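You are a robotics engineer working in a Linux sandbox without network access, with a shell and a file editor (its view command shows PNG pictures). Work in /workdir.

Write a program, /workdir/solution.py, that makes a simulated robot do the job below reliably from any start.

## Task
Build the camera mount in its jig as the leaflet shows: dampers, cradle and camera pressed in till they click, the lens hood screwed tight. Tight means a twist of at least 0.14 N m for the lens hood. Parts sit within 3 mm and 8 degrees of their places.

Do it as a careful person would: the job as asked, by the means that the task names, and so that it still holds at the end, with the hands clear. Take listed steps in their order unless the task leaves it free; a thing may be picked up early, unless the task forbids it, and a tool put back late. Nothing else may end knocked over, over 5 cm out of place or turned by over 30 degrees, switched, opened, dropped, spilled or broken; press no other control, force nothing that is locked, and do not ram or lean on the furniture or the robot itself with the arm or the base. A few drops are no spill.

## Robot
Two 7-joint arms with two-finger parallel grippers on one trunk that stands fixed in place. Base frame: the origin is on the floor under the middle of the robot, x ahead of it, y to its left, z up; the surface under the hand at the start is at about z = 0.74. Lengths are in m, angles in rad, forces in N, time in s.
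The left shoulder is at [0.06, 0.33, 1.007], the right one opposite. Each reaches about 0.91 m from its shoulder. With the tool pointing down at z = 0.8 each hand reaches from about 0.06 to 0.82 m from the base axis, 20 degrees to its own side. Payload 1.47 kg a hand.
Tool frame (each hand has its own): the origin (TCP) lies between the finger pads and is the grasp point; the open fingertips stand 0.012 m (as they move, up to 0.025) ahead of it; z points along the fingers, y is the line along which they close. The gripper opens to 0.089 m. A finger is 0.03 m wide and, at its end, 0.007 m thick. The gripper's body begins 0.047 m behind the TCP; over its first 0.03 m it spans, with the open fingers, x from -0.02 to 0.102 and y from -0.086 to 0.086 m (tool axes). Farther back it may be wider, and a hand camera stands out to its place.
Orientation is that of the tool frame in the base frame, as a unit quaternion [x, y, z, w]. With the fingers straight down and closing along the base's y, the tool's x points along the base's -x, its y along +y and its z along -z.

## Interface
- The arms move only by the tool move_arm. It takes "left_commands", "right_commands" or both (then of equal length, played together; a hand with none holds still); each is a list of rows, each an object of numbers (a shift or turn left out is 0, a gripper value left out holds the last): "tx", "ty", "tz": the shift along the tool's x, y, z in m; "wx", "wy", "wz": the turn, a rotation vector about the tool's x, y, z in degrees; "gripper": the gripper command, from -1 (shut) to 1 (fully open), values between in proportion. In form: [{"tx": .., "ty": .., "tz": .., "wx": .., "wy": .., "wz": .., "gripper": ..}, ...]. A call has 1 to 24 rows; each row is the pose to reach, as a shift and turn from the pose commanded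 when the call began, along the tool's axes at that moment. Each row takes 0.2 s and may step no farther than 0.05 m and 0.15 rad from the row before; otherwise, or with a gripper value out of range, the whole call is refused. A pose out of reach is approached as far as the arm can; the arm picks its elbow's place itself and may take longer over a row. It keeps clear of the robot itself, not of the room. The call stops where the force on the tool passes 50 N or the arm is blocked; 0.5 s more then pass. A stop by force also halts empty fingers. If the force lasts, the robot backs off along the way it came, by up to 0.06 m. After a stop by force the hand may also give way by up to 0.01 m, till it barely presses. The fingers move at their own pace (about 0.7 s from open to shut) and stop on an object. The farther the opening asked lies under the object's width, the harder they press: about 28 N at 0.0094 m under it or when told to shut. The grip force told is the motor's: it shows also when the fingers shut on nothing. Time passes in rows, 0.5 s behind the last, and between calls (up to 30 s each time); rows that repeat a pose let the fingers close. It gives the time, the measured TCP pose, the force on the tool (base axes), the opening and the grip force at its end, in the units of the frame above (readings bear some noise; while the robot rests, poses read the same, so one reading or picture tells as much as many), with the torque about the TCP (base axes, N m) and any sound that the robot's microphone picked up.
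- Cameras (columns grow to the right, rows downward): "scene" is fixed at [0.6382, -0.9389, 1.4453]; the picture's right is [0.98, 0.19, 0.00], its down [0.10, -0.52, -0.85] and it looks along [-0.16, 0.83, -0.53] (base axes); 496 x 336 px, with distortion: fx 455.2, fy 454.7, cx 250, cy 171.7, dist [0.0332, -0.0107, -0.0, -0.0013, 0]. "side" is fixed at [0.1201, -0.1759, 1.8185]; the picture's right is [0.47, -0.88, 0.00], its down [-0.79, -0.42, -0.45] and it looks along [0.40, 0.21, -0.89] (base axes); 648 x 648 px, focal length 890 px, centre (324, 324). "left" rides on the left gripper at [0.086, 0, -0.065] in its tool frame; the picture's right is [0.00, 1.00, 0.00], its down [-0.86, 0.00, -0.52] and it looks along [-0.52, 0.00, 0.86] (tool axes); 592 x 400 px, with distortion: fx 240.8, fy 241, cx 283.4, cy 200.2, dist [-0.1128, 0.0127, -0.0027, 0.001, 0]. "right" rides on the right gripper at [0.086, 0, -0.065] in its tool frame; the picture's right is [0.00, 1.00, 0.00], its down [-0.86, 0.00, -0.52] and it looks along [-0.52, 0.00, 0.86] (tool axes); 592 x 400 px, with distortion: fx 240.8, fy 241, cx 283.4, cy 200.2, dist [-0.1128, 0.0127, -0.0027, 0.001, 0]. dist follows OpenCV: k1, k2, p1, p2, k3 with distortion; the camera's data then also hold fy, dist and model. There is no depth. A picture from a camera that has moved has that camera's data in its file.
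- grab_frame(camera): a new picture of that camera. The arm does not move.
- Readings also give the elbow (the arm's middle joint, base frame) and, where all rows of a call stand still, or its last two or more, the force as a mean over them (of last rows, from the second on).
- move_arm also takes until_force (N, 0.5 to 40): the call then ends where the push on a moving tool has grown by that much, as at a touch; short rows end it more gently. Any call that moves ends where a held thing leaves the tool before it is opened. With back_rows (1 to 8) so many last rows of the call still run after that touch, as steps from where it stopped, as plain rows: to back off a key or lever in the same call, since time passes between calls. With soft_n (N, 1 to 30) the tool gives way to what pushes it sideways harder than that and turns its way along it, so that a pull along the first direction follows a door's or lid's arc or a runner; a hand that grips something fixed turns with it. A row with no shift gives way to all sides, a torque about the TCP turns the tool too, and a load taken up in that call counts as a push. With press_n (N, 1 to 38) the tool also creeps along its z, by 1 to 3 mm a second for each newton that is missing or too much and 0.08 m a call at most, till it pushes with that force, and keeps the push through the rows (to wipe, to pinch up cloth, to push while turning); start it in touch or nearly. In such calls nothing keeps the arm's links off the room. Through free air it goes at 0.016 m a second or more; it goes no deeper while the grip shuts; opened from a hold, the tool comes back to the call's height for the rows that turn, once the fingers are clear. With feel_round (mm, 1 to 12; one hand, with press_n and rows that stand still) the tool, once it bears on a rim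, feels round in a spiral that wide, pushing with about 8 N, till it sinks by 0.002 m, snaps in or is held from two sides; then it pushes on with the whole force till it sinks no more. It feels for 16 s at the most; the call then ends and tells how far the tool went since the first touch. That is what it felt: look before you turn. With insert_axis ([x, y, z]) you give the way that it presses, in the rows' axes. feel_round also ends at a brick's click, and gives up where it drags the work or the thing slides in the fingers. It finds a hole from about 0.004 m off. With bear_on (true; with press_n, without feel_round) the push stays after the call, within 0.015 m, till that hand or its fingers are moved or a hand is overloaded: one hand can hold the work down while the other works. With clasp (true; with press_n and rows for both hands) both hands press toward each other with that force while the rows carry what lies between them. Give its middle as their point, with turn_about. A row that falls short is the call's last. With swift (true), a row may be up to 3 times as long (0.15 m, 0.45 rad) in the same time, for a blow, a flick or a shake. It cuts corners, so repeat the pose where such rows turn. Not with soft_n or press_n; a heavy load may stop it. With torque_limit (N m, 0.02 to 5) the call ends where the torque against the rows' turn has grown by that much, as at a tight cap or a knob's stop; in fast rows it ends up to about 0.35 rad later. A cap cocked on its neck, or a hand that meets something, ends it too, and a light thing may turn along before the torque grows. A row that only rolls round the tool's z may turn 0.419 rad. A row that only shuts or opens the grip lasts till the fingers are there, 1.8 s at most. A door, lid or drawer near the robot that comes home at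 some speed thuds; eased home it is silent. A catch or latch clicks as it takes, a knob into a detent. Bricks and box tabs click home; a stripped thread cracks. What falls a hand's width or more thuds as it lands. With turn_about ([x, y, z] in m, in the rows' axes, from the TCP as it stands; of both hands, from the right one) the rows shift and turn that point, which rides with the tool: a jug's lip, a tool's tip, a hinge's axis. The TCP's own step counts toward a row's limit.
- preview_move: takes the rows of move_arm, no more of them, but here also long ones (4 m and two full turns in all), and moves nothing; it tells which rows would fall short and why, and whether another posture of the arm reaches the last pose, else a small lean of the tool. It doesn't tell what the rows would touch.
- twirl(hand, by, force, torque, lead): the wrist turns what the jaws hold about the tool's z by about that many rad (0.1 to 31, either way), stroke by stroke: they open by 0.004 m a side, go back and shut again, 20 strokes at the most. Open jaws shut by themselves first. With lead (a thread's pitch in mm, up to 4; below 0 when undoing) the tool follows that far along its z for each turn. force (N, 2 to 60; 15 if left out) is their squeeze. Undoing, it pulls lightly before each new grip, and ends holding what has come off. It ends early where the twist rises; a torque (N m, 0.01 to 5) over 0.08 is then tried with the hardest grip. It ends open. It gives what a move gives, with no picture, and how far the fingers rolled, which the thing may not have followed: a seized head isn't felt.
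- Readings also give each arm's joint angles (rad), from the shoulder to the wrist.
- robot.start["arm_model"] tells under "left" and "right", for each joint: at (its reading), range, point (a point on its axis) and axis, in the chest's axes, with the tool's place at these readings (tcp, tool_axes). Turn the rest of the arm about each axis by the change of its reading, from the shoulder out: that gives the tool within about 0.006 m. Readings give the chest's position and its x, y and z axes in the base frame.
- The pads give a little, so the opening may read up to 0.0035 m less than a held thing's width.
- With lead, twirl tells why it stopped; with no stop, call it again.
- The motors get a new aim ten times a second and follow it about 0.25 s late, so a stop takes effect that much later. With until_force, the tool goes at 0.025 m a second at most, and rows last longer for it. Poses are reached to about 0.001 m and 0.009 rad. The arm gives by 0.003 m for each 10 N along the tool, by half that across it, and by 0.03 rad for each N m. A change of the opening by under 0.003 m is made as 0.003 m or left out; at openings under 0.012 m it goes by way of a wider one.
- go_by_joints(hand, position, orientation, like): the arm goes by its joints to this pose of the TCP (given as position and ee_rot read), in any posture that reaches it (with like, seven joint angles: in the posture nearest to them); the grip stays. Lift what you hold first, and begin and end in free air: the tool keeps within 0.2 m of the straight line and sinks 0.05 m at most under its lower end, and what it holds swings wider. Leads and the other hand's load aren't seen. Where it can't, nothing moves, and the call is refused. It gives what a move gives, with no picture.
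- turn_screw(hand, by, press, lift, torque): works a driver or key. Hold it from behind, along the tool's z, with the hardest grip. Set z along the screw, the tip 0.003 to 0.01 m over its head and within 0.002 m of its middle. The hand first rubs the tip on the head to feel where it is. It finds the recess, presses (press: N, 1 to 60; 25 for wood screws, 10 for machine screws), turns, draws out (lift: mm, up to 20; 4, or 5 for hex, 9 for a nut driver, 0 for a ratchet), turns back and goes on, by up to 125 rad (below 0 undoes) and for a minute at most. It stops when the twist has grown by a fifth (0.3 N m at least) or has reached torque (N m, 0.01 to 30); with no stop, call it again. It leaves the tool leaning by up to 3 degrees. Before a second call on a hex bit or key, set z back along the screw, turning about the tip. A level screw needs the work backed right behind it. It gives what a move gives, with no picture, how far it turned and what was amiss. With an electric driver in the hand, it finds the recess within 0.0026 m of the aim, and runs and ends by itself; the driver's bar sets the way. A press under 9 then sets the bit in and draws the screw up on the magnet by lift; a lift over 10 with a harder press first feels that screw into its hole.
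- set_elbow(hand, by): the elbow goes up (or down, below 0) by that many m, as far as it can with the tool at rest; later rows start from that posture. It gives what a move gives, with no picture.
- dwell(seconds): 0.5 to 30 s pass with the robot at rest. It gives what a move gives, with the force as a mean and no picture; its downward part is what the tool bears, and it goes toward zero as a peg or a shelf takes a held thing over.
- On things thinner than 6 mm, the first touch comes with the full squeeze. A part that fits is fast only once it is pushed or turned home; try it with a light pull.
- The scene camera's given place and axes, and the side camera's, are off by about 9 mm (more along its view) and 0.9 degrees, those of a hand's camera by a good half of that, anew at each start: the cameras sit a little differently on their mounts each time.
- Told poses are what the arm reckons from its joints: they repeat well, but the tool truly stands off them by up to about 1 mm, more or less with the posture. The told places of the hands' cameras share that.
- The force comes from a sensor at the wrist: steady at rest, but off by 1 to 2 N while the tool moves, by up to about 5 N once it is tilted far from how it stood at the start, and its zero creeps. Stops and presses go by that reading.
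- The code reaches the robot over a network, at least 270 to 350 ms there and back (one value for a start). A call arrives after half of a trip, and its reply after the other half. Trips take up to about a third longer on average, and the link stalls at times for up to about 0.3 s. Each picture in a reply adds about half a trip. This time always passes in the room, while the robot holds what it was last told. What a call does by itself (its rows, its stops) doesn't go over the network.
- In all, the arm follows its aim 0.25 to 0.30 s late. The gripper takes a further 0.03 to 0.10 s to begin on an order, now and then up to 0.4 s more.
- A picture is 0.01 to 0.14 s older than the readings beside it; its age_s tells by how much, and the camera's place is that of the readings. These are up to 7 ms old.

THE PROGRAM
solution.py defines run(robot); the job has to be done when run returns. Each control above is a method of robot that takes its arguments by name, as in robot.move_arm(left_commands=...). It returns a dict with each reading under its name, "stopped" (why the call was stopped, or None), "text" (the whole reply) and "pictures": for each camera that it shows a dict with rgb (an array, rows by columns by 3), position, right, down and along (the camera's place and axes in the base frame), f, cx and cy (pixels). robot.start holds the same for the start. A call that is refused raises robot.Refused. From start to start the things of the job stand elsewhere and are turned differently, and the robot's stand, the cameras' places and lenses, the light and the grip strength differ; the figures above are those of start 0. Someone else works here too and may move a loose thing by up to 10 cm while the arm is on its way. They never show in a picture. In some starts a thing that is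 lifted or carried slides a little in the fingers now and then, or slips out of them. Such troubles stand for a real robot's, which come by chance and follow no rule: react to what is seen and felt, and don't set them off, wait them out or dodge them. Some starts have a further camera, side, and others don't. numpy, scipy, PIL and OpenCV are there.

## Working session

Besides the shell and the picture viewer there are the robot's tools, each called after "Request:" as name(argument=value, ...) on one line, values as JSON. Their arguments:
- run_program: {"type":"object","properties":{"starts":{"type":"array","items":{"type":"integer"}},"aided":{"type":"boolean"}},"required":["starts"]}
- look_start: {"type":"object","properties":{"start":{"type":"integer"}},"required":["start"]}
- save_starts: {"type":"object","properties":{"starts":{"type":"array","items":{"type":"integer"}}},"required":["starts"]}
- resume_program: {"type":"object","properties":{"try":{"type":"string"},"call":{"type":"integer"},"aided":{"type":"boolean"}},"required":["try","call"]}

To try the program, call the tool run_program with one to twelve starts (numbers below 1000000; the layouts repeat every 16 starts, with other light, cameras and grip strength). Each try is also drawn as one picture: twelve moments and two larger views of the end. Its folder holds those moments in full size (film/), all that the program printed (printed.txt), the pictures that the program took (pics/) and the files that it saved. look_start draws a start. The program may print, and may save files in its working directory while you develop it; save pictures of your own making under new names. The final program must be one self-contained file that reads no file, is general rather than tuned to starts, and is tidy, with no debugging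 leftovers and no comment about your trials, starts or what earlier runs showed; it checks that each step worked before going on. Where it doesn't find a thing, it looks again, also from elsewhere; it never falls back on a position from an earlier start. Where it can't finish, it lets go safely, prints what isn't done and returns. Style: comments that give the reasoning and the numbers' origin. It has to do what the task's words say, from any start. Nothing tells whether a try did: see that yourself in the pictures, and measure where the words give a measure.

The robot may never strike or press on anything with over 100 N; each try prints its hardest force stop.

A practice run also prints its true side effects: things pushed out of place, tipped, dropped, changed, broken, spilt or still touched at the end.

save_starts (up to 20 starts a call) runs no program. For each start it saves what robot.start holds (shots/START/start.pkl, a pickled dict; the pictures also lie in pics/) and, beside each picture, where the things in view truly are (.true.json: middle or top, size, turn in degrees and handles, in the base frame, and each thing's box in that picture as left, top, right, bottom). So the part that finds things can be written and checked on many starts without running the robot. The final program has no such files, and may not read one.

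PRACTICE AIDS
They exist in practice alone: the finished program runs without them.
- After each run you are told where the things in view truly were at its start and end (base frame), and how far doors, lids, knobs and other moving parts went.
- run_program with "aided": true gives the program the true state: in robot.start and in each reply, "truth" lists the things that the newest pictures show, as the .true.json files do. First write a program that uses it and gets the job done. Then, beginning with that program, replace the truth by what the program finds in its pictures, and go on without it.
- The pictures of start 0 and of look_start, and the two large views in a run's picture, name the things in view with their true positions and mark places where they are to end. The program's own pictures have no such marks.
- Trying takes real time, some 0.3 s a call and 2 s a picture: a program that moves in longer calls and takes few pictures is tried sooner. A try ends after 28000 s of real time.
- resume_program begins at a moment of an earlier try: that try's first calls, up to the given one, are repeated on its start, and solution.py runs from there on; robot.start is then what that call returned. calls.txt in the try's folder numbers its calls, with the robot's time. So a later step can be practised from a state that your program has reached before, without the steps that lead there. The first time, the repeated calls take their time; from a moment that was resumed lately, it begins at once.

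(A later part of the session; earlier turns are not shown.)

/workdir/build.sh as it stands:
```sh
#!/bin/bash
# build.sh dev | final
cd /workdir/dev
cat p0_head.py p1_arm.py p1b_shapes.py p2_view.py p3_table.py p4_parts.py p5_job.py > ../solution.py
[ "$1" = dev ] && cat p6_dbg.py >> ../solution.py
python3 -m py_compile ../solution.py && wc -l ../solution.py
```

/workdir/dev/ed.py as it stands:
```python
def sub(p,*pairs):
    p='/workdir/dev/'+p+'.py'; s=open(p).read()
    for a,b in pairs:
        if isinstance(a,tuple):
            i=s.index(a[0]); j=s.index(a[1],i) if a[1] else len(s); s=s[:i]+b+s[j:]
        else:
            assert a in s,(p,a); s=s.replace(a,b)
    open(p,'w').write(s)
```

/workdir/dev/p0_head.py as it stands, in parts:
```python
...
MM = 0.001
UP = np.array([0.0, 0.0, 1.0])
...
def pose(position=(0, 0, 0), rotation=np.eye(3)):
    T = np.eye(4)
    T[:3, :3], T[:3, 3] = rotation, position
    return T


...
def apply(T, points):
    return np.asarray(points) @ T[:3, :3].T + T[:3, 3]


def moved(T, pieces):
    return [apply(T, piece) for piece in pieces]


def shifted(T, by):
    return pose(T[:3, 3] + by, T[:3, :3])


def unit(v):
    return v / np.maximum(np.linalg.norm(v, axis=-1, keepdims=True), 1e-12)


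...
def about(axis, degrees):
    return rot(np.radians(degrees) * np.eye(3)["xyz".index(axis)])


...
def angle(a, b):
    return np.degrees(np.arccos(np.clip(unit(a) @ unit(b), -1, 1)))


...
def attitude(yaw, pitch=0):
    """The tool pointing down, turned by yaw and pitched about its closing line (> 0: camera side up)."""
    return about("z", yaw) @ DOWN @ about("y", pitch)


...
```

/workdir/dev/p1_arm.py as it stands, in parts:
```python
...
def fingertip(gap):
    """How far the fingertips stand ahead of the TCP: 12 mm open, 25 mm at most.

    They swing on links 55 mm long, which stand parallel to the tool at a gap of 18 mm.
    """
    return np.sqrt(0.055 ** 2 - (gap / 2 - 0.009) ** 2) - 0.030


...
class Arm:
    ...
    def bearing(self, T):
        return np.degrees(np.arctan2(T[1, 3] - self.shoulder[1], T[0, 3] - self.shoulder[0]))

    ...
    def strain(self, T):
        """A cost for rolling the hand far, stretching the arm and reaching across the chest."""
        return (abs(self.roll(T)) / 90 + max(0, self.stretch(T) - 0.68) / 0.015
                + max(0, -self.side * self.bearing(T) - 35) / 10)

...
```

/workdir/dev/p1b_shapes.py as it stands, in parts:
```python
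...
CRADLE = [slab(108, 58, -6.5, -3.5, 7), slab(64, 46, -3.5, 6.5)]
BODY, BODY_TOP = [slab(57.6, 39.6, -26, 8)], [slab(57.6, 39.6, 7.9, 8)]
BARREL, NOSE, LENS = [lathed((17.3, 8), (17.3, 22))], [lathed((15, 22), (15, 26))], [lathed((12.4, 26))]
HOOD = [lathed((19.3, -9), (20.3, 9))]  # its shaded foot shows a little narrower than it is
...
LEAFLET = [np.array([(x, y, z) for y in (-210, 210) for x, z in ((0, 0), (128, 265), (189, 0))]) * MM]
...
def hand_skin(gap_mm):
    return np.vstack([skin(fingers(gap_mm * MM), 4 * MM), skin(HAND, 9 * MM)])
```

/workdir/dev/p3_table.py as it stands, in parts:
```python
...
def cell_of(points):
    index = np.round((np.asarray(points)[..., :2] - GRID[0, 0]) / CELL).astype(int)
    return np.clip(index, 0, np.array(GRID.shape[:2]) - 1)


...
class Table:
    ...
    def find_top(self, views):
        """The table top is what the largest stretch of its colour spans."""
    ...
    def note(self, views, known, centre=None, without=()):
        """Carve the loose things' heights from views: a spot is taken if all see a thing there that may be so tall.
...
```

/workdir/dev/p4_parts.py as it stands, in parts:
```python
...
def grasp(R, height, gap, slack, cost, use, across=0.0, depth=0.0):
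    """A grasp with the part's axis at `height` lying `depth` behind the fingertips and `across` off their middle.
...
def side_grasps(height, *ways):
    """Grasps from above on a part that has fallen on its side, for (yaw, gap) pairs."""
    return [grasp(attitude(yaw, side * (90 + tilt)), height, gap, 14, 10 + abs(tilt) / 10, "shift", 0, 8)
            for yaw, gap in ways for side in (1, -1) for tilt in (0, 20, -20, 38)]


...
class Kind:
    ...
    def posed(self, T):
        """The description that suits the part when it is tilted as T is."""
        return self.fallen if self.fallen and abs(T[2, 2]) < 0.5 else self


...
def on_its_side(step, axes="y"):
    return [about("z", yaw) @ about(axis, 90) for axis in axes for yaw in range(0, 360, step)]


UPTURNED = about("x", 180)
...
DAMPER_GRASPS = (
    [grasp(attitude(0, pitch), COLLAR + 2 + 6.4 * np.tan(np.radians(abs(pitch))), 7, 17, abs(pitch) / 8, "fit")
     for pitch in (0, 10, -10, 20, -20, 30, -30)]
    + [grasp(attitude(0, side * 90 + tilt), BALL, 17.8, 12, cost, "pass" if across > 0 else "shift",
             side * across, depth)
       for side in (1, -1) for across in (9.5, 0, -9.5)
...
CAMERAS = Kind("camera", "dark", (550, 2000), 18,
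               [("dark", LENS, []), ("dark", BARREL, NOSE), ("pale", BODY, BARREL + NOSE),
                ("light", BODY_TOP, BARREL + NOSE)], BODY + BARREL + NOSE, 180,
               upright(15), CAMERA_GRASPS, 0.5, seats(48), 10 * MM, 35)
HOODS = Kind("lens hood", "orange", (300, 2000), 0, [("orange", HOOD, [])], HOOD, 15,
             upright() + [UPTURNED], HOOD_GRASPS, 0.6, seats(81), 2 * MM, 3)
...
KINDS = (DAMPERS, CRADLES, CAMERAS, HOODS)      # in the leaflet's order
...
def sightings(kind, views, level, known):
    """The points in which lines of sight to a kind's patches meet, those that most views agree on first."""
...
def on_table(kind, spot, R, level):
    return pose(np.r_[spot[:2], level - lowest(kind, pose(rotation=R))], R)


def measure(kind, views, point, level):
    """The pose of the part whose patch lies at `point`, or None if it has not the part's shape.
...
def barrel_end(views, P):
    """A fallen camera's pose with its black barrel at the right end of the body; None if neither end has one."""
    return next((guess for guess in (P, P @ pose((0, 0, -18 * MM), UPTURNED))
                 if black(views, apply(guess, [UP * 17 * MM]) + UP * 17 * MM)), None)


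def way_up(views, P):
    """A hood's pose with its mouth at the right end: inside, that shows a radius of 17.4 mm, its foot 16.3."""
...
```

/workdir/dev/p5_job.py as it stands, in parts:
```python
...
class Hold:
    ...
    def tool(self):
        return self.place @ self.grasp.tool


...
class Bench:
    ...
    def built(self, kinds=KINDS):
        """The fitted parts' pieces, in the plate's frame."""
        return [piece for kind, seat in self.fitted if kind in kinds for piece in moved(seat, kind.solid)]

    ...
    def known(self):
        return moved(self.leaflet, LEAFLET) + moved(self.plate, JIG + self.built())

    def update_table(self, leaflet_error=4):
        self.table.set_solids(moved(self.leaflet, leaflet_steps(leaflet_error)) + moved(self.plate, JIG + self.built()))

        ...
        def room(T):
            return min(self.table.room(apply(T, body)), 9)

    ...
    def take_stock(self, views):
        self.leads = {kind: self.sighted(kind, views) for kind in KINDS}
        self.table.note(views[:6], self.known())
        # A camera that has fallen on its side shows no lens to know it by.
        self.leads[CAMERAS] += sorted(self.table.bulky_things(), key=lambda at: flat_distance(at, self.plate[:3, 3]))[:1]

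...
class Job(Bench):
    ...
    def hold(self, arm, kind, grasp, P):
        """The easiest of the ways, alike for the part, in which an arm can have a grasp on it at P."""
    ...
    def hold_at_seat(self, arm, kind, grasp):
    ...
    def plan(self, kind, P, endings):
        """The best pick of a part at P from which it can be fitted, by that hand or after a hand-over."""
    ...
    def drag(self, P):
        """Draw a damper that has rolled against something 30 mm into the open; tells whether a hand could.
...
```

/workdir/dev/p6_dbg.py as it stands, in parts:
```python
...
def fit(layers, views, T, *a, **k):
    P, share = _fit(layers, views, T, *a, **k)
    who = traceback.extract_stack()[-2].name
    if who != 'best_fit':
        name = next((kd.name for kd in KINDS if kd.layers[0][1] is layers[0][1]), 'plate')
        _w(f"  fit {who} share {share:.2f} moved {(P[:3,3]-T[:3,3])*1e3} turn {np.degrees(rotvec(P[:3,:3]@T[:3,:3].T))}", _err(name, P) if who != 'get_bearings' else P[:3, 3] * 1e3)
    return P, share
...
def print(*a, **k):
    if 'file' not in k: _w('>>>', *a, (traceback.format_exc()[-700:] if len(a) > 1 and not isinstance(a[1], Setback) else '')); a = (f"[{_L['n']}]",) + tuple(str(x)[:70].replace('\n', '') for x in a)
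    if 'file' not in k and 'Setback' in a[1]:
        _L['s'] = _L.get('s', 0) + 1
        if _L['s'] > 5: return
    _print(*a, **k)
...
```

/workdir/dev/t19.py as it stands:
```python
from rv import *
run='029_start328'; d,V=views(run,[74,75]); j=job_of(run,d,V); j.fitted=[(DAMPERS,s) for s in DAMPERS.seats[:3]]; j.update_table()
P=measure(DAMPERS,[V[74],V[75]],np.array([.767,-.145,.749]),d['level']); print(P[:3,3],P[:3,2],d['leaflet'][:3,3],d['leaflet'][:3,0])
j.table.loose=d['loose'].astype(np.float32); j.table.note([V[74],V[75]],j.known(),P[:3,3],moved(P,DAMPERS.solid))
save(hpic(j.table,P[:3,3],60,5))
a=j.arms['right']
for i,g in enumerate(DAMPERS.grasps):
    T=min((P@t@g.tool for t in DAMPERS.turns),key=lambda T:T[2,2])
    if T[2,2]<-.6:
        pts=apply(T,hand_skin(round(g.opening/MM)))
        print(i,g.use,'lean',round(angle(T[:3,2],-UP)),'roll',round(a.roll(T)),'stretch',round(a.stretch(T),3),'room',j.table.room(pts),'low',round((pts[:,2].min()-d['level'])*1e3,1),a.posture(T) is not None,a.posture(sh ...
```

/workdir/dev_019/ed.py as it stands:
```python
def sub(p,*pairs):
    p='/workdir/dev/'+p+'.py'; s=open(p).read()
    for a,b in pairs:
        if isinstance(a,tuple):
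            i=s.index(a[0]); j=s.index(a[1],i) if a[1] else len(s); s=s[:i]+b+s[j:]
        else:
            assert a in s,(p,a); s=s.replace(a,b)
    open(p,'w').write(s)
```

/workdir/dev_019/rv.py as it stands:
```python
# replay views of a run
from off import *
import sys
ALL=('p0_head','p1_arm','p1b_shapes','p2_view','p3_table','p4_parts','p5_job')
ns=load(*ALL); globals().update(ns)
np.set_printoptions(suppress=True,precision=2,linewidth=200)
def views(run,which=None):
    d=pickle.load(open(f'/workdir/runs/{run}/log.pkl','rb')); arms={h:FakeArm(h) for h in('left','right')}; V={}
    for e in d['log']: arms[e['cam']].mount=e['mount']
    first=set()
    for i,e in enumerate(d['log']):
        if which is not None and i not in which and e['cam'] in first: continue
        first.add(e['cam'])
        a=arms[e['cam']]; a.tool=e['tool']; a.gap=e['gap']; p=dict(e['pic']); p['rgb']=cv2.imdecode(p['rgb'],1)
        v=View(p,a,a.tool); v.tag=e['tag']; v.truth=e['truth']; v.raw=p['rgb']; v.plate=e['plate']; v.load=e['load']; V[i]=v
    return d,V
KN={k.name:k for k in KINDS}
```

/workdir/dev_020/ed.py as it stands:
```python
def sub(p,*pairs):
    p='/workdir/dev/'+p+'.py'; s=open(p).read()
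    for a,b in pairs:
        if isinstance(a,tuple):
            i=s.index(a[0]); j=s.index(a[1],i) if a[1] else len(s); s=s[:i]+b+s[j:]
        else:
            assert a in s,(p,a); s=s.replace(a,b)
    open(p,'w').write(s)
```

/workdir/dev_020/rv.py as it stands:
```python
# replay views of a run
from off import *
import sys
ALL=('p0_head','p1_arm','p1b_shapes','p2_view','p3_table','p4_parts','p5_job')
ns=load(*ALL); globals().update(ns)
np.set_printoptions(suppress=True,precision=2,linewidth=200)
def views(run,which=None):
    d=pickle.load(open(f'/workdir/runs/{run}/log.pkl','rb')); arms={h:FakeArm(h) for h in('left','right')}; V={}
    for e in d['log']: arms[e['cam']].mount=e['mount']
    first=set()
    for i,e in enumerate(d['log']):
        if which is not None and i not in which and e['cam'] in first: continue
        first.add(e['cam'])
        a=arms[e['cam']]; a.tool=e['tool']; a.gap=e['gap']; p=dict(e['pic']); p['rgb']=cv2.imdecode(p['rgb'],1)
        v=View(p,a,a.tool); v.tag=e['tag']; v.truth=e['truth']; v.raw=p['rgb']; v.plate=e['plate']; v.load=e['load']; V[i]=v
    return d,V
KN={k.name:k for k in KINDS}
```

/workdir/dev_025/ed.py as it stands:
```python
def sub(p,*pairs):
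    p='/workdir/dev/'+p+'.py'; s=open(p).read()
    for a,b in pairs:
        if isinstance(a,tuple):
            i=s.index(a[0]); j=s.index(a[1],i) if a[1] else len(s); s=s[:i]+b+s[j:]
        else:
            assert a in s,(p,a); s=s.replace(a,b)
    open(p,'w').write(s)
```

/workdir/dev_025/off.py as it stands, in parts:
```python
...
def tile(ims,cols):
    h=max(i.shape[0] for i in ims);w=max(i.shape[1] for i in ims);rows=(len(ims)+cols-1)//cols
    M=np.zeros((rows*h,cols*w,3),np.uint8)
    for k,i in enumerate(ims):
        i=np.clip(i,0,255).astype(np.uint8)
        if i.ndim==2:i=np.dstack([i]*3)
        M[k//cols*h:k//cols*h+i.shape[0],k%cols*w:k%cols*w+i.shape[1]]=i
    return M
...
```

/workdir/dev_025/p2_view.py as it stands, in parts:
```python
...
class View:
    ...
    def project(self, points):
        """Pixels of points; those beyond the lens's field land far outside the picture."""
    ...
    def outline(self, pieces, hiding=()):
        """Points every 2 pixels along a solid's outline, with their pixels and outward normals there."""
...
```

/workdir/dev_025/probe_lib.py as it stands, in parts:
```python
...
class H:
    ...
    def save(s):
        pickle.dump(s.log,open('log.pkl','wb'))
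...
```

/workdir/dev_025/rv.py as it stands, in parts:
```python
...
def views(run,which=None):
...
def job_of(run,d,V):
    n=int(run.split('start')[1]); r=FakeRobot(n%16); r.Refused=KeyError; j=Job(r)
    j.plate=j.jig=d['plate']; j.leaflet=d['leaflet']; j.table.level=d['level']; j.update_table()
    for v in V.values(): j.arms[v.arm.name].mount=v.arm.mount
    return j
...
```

View /tmp/a.png

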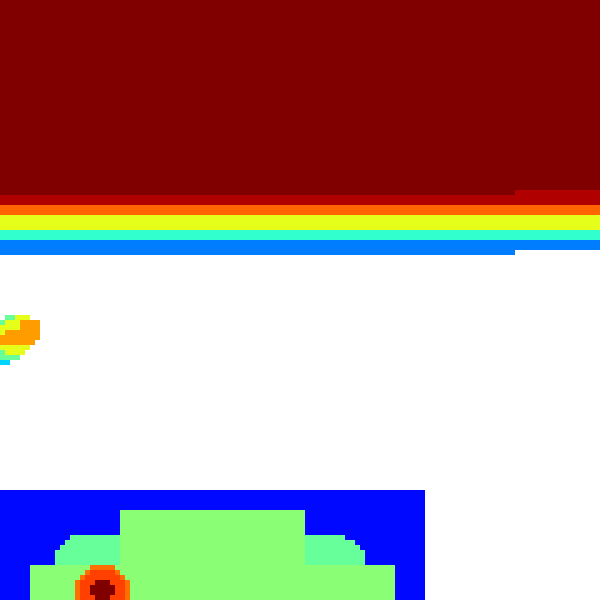

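```bash
cd /workdir/dev; python3 - <<'E'
from ed import sub
sub('p4_parts',
 ('''    def posed(self, T):
        """The description that suits the part when it is tilted as T is."""
        return self.fallen if self.fallen and abs(T[2, 2]) < 0.5 else self
''','''    def posed(self, upward):
        """The description that suits the part when its axis has that upward component."""
        return self.fallen if self.fallen and upward < 0.5 else self
'''),
 ("# the same part on its side, if that takes other rests or layers","# the same part fallen over, if that takes other rests or layers"),
 (("def upright(step=180):","UPTURNED = about"),
'''def tilted(degrees, step, axes="y"):
    """Orientations with that tilt, at every `step` of yaw."""
    return [about("z", yaw) @ about(axis, degrees)
            for axis in axes for yaw in range(0, 360 if degrees % 180 else 180, step)]


'''),
 ("upright() + on_its_side(30), DAMPER_GRASPS","tilted(0, 180) + tilted(90, 30), DAMPER_GRASPS"),
 ("upright(15), CRADLE","tilted(0, 15), CRADLE"),("upright(15), CAMERA","tilted(0, 15), CAMERA"),
 ("upright() + [UPTURNED], HOOD","tilted(0, 180), HOOD"),
 ('''                 + side_grasps(-9, (0, 40), (90, 58)))''',
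  '''                 + side_grasps(-9, (0, 40), (90, 58)) + foot_grasps(90, -10, 58))'''),
 (('''               + [grasp(attitude(0, 180 + pitch), 5.5''','def seats'),'''               + side_grasps(0, (0, 39.6)) + foot_grasps(0, 5.5, 40.4))


'''),
 ("the table; an upturned one goes through both hands.","the table."),
 ('def corner_drop','''def foot_grasps(yaw, height, gap):
    """Grasps on a part that stands on its head, from which the other hand takes it by its top."""
    return [grasp(attitude(yaw, 180 + pitch), height - corner_drop(pitch), gap, 14, abs(pitch) / 5, "pass")
            for pitch in (0, 15, -15, 30, -30)]


def corner_drop'''),
 (("CAMERAS.fallen = ","KINDS ="),
'''# At 133 degrees the camera rests on an edge and the rim of its lens.
CAMERAS.fallen = replace(CAMERAS, patch=-9, rests=tilted(90, 20, "xy") + tilted(133, 20, "x") + tilted(180, 20),
                         layers=[("pale", BODY, BARREL + NOSE)])
HOODS.fallen = replace(HOODS, rests=tilted(90, 30) + [UPTURNED])
'''),
 ('''    return way_up(views, P) if kind is HOODS else barrel_end(views, P) if kind is CAMERAS.fallen else P
''','''    if kind is CAMERAS.fallen and P[2, 2] > -0.5:
        return barrel_end(views, P)
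    return way_up(views, P) if kind is HOODS else P
'''),
 ('"""A fallen camera\'s pose with its black barrel','"""A lying camera\'s pose with its black barrel'))
sub('p5_job',
 ("kind.posed(P).layers","kind.posed(P[2, 2]).layers"),("kind.posed(grasp.tool).rests","kind.posed(-grasp.tool[2, 2]).rests"),
 ('''        return [point for point in sightings(kind, views, self.table.level, moved(self.leaflet, LEAFLET))
                if self.table.top[tuple(cell_of(point))] and point[2] > self.table.level + floor[tuple(cell_of(point))]]
''','''        floor[~self.table.top] = np.inf
        points = [point for point in sightings(kind, views, self.table.level, moved(self.leaflet, LEAFLET))
                  if point[2] > self.table.level + floor[tuple(cell_of(point))]]
        return sorted(points, key=lambda point: self.table.solid[tuple(cell_of(point))] == 0)
'''),
 ('''"""Where views show loose parts of a kind: on the table and not within the jig or what is built."""''',
  '''"""Where views show loose parts of a kind; first those that fell onto the jig, since they are in the way."""'''),
 (('''        for arm, yaw, sign in itertools.product(self.arms.values(), range(0, 360, 15), (1, -1)):''','''            if (all(self.table.room(apply(shifted(T, by), hand_skin(14)))'''),
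'''        for arm, yaw, lean, sign in itertools.product(self.arms.values(), range(0, 360, 15), (0, 15), (1, -1)):
            R = about("z", arm.bearing(P)) @ about("y", -lean) @ attitude(yaw)          # leaning, it reaches farther
            T = pose(ball + UP * 9 * MM - R[:, 2] * fingertip(14 * MM), R)
            path = np.linspace(0, sign * 0.03 * unit(R[:, 1] * [1, 1, 0]), 4)
'''),
 ("cost = arm.strain(T) - clearance","cost = arm.strain(T) + lean / 3 - clearance"),
 ('''For a
        hood that is held by its foot they lie level''','''For a
        part that is held by its foot they lie level'''))
E
grep -n "on_its_side\|upright(" *.py; cat >> t19.py <<'E'
import types
j.close_in=lambda h:print('drag',h.arm.name,angle(h.tool[:3,2],-UP),h.tool[:3,1],h.cost) or sys.exit()
print(j.drag(P))
E
python3 t19.py | tail -1
cat > t20.py <<'E'
from rv import *
import time
for run,sv,pk in (('029_start327',range(120,126),(126,127)),('029_start331',range(132,138),(138,139))):
    d,V=views(run,list(sv)+list(pk)); j=job_of(run,d,V); j.fitted=[(k,s) for k in KINDS[:2] for s in k.seats]; j.update_table(); j.setbacks=1
    j.table.find_top([V[i] for i in sv]); j.take_stock([V[i] for i in sv]); lead=j.leads[CAMERAS][-1]
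    t=time.time(); P=measure(CAMERAS,[V[i] for i in pk],lead,d['level']); print(None if P is None else (P[:3,3]*1e3,P[:3,2],angle(P[:3,2],UP), fit(CAMERAS.fallen.layers,[V[i] for i in pk],P,(1,1,.1,.1,.1,1),reach=3)[1]),time.time()-t)
    if P is not None:
        j.table.note([V[i] for i in pk],j.known(),P[:3,3],moved(P,CAMERAS.solid))
        e={(a,g):j.hold_at_seat(a,CAMERAS,g) for a in j.arms.values() for g in CAMERAS.grasps if g.use=='fit'}
        h=j.plan(CAMERAS,P,e); print(h and (h.arm.name,CAMERAS.grasps.index(h.grasp),h.grasp.use,h.cost,angle(h.tool[:3,2],-UP)))
        for a in j.arms.values():
            print(a.name,[(i,g.use,round(h.cost)) for i,g in enumerate(CAMERAS.grasps) for h in [j.hold(a,CAMERAS,g,P)] if h])
E
python3 t20.py
```

```text
drag right 14.99999999999997 [ 0.97 -0.01  0.25] -25.16462482268421
(array([ 729.26, -157.92,  765.78]), array([-0.,  0., -1.]), np.float64(179.99925226242803), 0.8348082595870207) 8.98900055885315
('right', 38, 'pass', np.float64(7.127704914178144), np.float64(0.0007477375719859377))
left [(37, 'shift', 17)]
right [(29, 'shift', 17), (38, 'pass', 3), (39, 'pass', 5)]
None 7.56105899810791
```

```bash
cd /workdir/dev; cat > t21.py <<'E'
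from rv import *
run='029_start331'; pk=(138,139); d,V=views(run,pk); vs=[V[i] for i in pk]; k=CAMERAS.fallen
t=[t for t in V[138].truth if 'mapping' in t['name']][0]; print(t)
pt=np.array([.708,-.006,.761]); res=[]
for R in k.rests:
    g=pose(pt-R[:,2]*k.patch*MM,R); P,s=fit(k.layers,vs,on_table(k,g[:3,3],R,d['level']),(6,6,.5,.01,.01,15)); P2,s2=fit(k.layers,vs,g,(6,6,5,6,6,15)); res.append((s,P,s2,P2))
ims=[]
for key in (0,2):
  for r in sorted(res,key=lambda r:-r[key])[:3]:
    P=r[key+1]; print(round(r[key],2),P[:3,3]*1e3,P[:3,2],angle(P[:3,2],UP))
    for v in vs:
        u=v.project(pt); im=cv2.resize(cv2.getRectSubPix(v.raw,(160,160),tuple(map(float,u))),(320,320),interpolation=cv2.INTER_CUBIC)
        for p in v.outline(moved(P,BODY),moved(P,BARREL+NOSE))[1]: cv2.circle(im,tuple(np.round((p-u+80)*2).astype(int).tolist()),1,(255,0,0))
        ims.append(im)
for v in vs:
    ims.append(cv2.cvtColor(cv2.resize((cv2.getRectSubPix(v.maps['pale'].astype(np.float32),(160,160),tuple(map(float,v.project(pt))))*255).astype(np.uint8),(320,320)),cv2.COLOR_GRAY2RGB))
save(tile(ims,6))
E
python3 t21.py
```

```text
{'name': 'mapping camera', 'centre': [0.714, -0.004, 0.768], 'size': [0.058, 0.04, 0.052], 'yaw': 20.0, 'tilt': 133, 'foot_top_z': [0.729, 0.807]}
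0.41 [707.74   5.39 762.07] [-0.39  0.92 -0.  ] 90.00037840416977
0.36 [712.33  -4.08 765.24] [-0. -0. -1.] 179.99993050261543
0.35 [711.12  -5.24 768.32] [ 0.69  0.24 -0.68] 132.99962215770526
0.43 [712.44  -3.48 760.8 ] [-0.02  0.09 -1.  ] 174.98445848938923
0.43 [715.37 -10.8  766.9 ] [ 0.36 -0.93 -0.02] 91.23443759435952
0.42 [707.24   5.4  763.57] [-0.39  0.92 -0.07] 93.90797336576047
```

View /tmp/a.png

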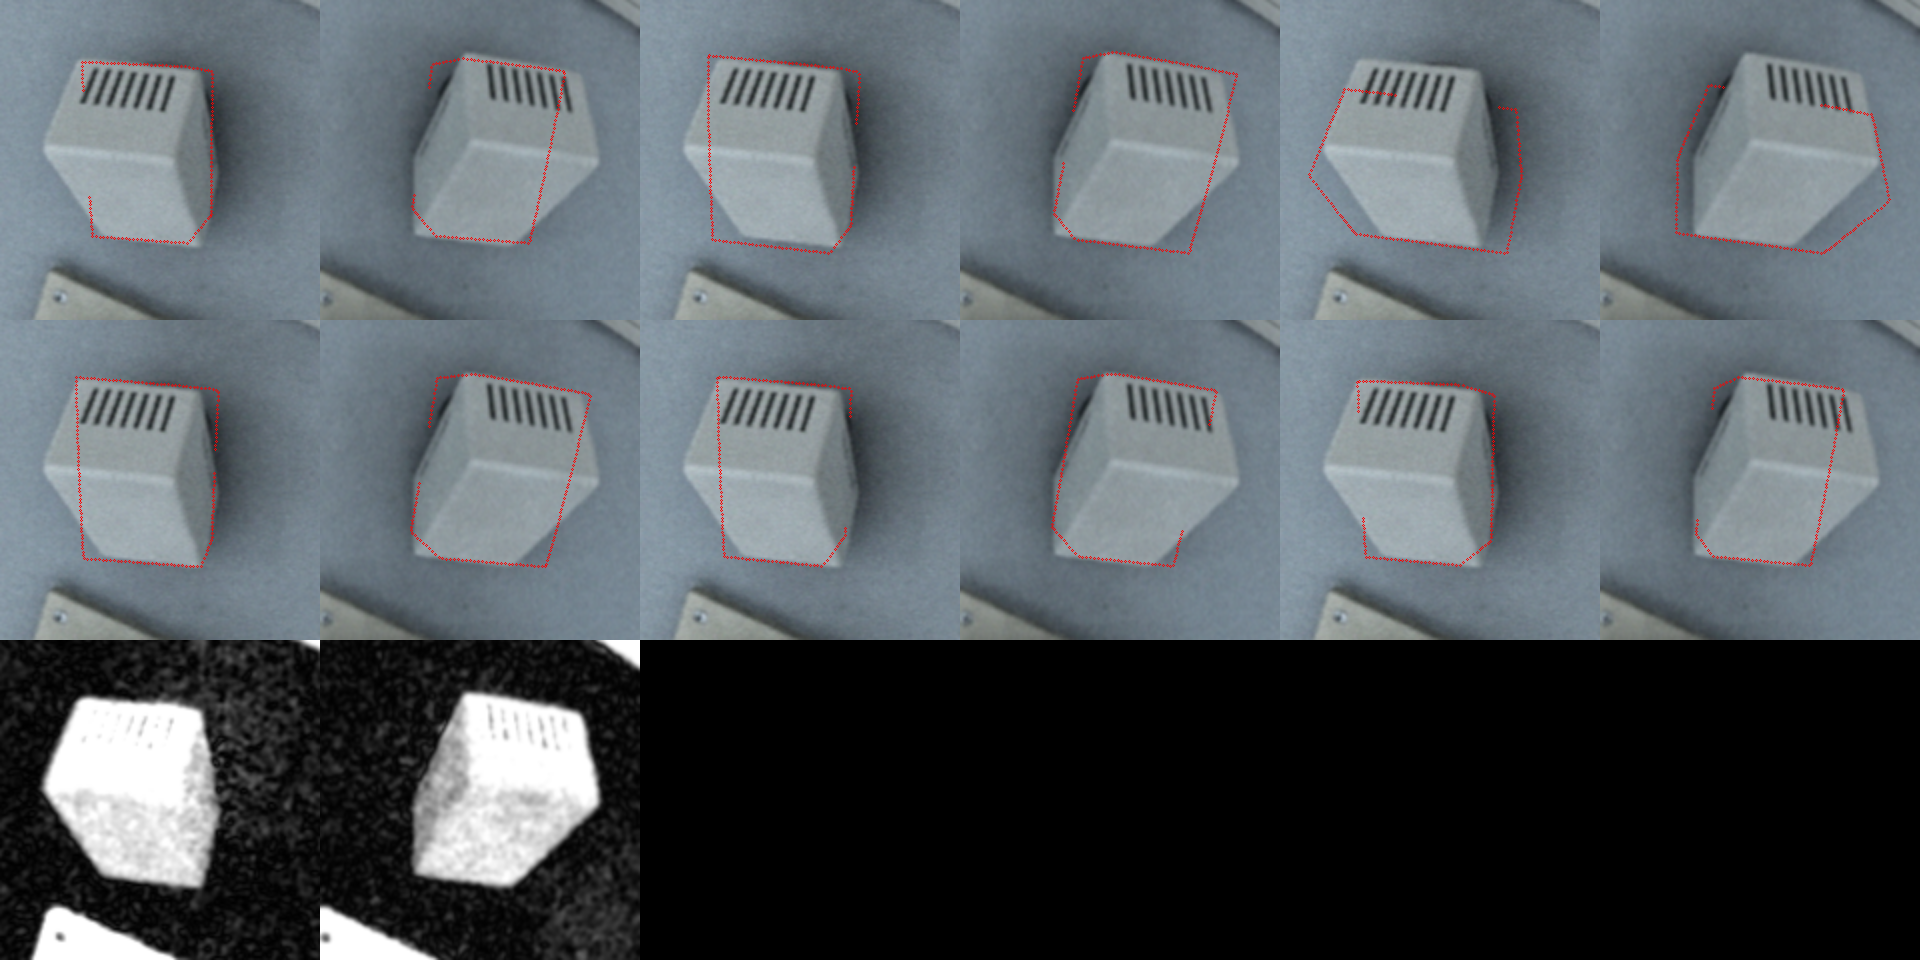

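```bash
cd /workdir/dev; python3 - <<'E'
from ed import sub
sub('p4_parts',('tilted(133, 20, "x")','tilted(133, 20)'),("rests on an edge and the rim of its lens","rests on a short edge and the rim of its lens"))
E
python3 t20.py; python3 t15.py 2>&1 | grep -v "^[0-9]* [0-9]* " ; cd ..; ./build.sh dev; cat dev/probe6.py >> solution.py
```

```text
(array([ 729.26, -157.92,  765.78]), array([-0.,  0., -1.]), np.float64(179.99925226242803), 0.8348082595870207) 6.340987920761108
('right', 38, 'pass', np.float64(7.127704914178144), np.float64(0.0007477375719859377))
left [(37, 'shift', 17)]
right [(29, 'shift', 17), (38, 'pass', 3), (39, 'pass', 5)]
(array([714.88,  -2.57, 768.21]), array([ 0.69,  0.25, -0.68]), np.float64(133.0004332385343), 0.9060150375939849) 4.400378227233887
None
left []
right []
['look_from<survey', 'look_from<survey']
[[ 684.86 -100.33  773.72]
 [ 711.15 -125.48  760.56]]
None 5.6640238761901855
(array([ 706.97, -124.08,  760.26]), array([-0.96,  0.29, -0.05]), 0.8949579831932774) 7.575213432312012
None
left [(36, 16, None)]
right [(21, 19, None), (30, 13, None), (36, 14, None)]
['look_from<survey', 'look_from<survey']
[[ 710.76 -125.43  760.56]]
(array([ 706.88, -123.67,  760.27]), array([-0.96,  0.29, -0.  ]), 0.6806083650190115) 8.507138729095459
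None
left [(36, 16, None)]
right [(21, 12, None), (30, 14, None), (36, 14, None)]
['look_from<survey', 'look_from<survey']
[[692.29 -56.84 760.53]]
(array([701.55, -56.9 , 761.76]), array([0.99, 0.13, 0.  ]), 0.8547008547008547) 4.459435939788818
None
left [(31, 14, None), (33, 16, None)]
right [(30, 12, None), (31, 14, None)]
1764 ../solution.py
```

```bash
cd /workdir/dev; sed -i 's/for tilt in (0, 20, -20, 38)\]/for tilt in (0, 20, -20, 38, 60)]/' p4_parts.py; python3 t20.py; cd ..; ./build.sh dev; cat dev/probe6.py >> solution.py
```

```text
(array([ 729.26, -157.92,  765.78]), array([-0.,  0., -1.]), np.float64(179.99925226242803), 0.8348082595870207) 7.683367013931274
('right', 42, 'pass', np.float64(7.127704914178144), np.float64(0.0007477375719859377))
left [(40, 'shift', 17)]
right [(26, 'shift', 19), (30, 'shift', 17), (31, 'shift', 19), (42, 'pass', 3), (43, 'pass', 5)]
(array([714.88,  -2.57, 768.21]), array([ 0.69,  0.25, -0.68]), np.float64(133.0004332385343), 0.9060150375939849) 4.054242134094238
None
left [(26, 'shift', 18), (31, 'shift', 28)]
right [(26, 'shift', 18)]
1764 ../solution.py
```

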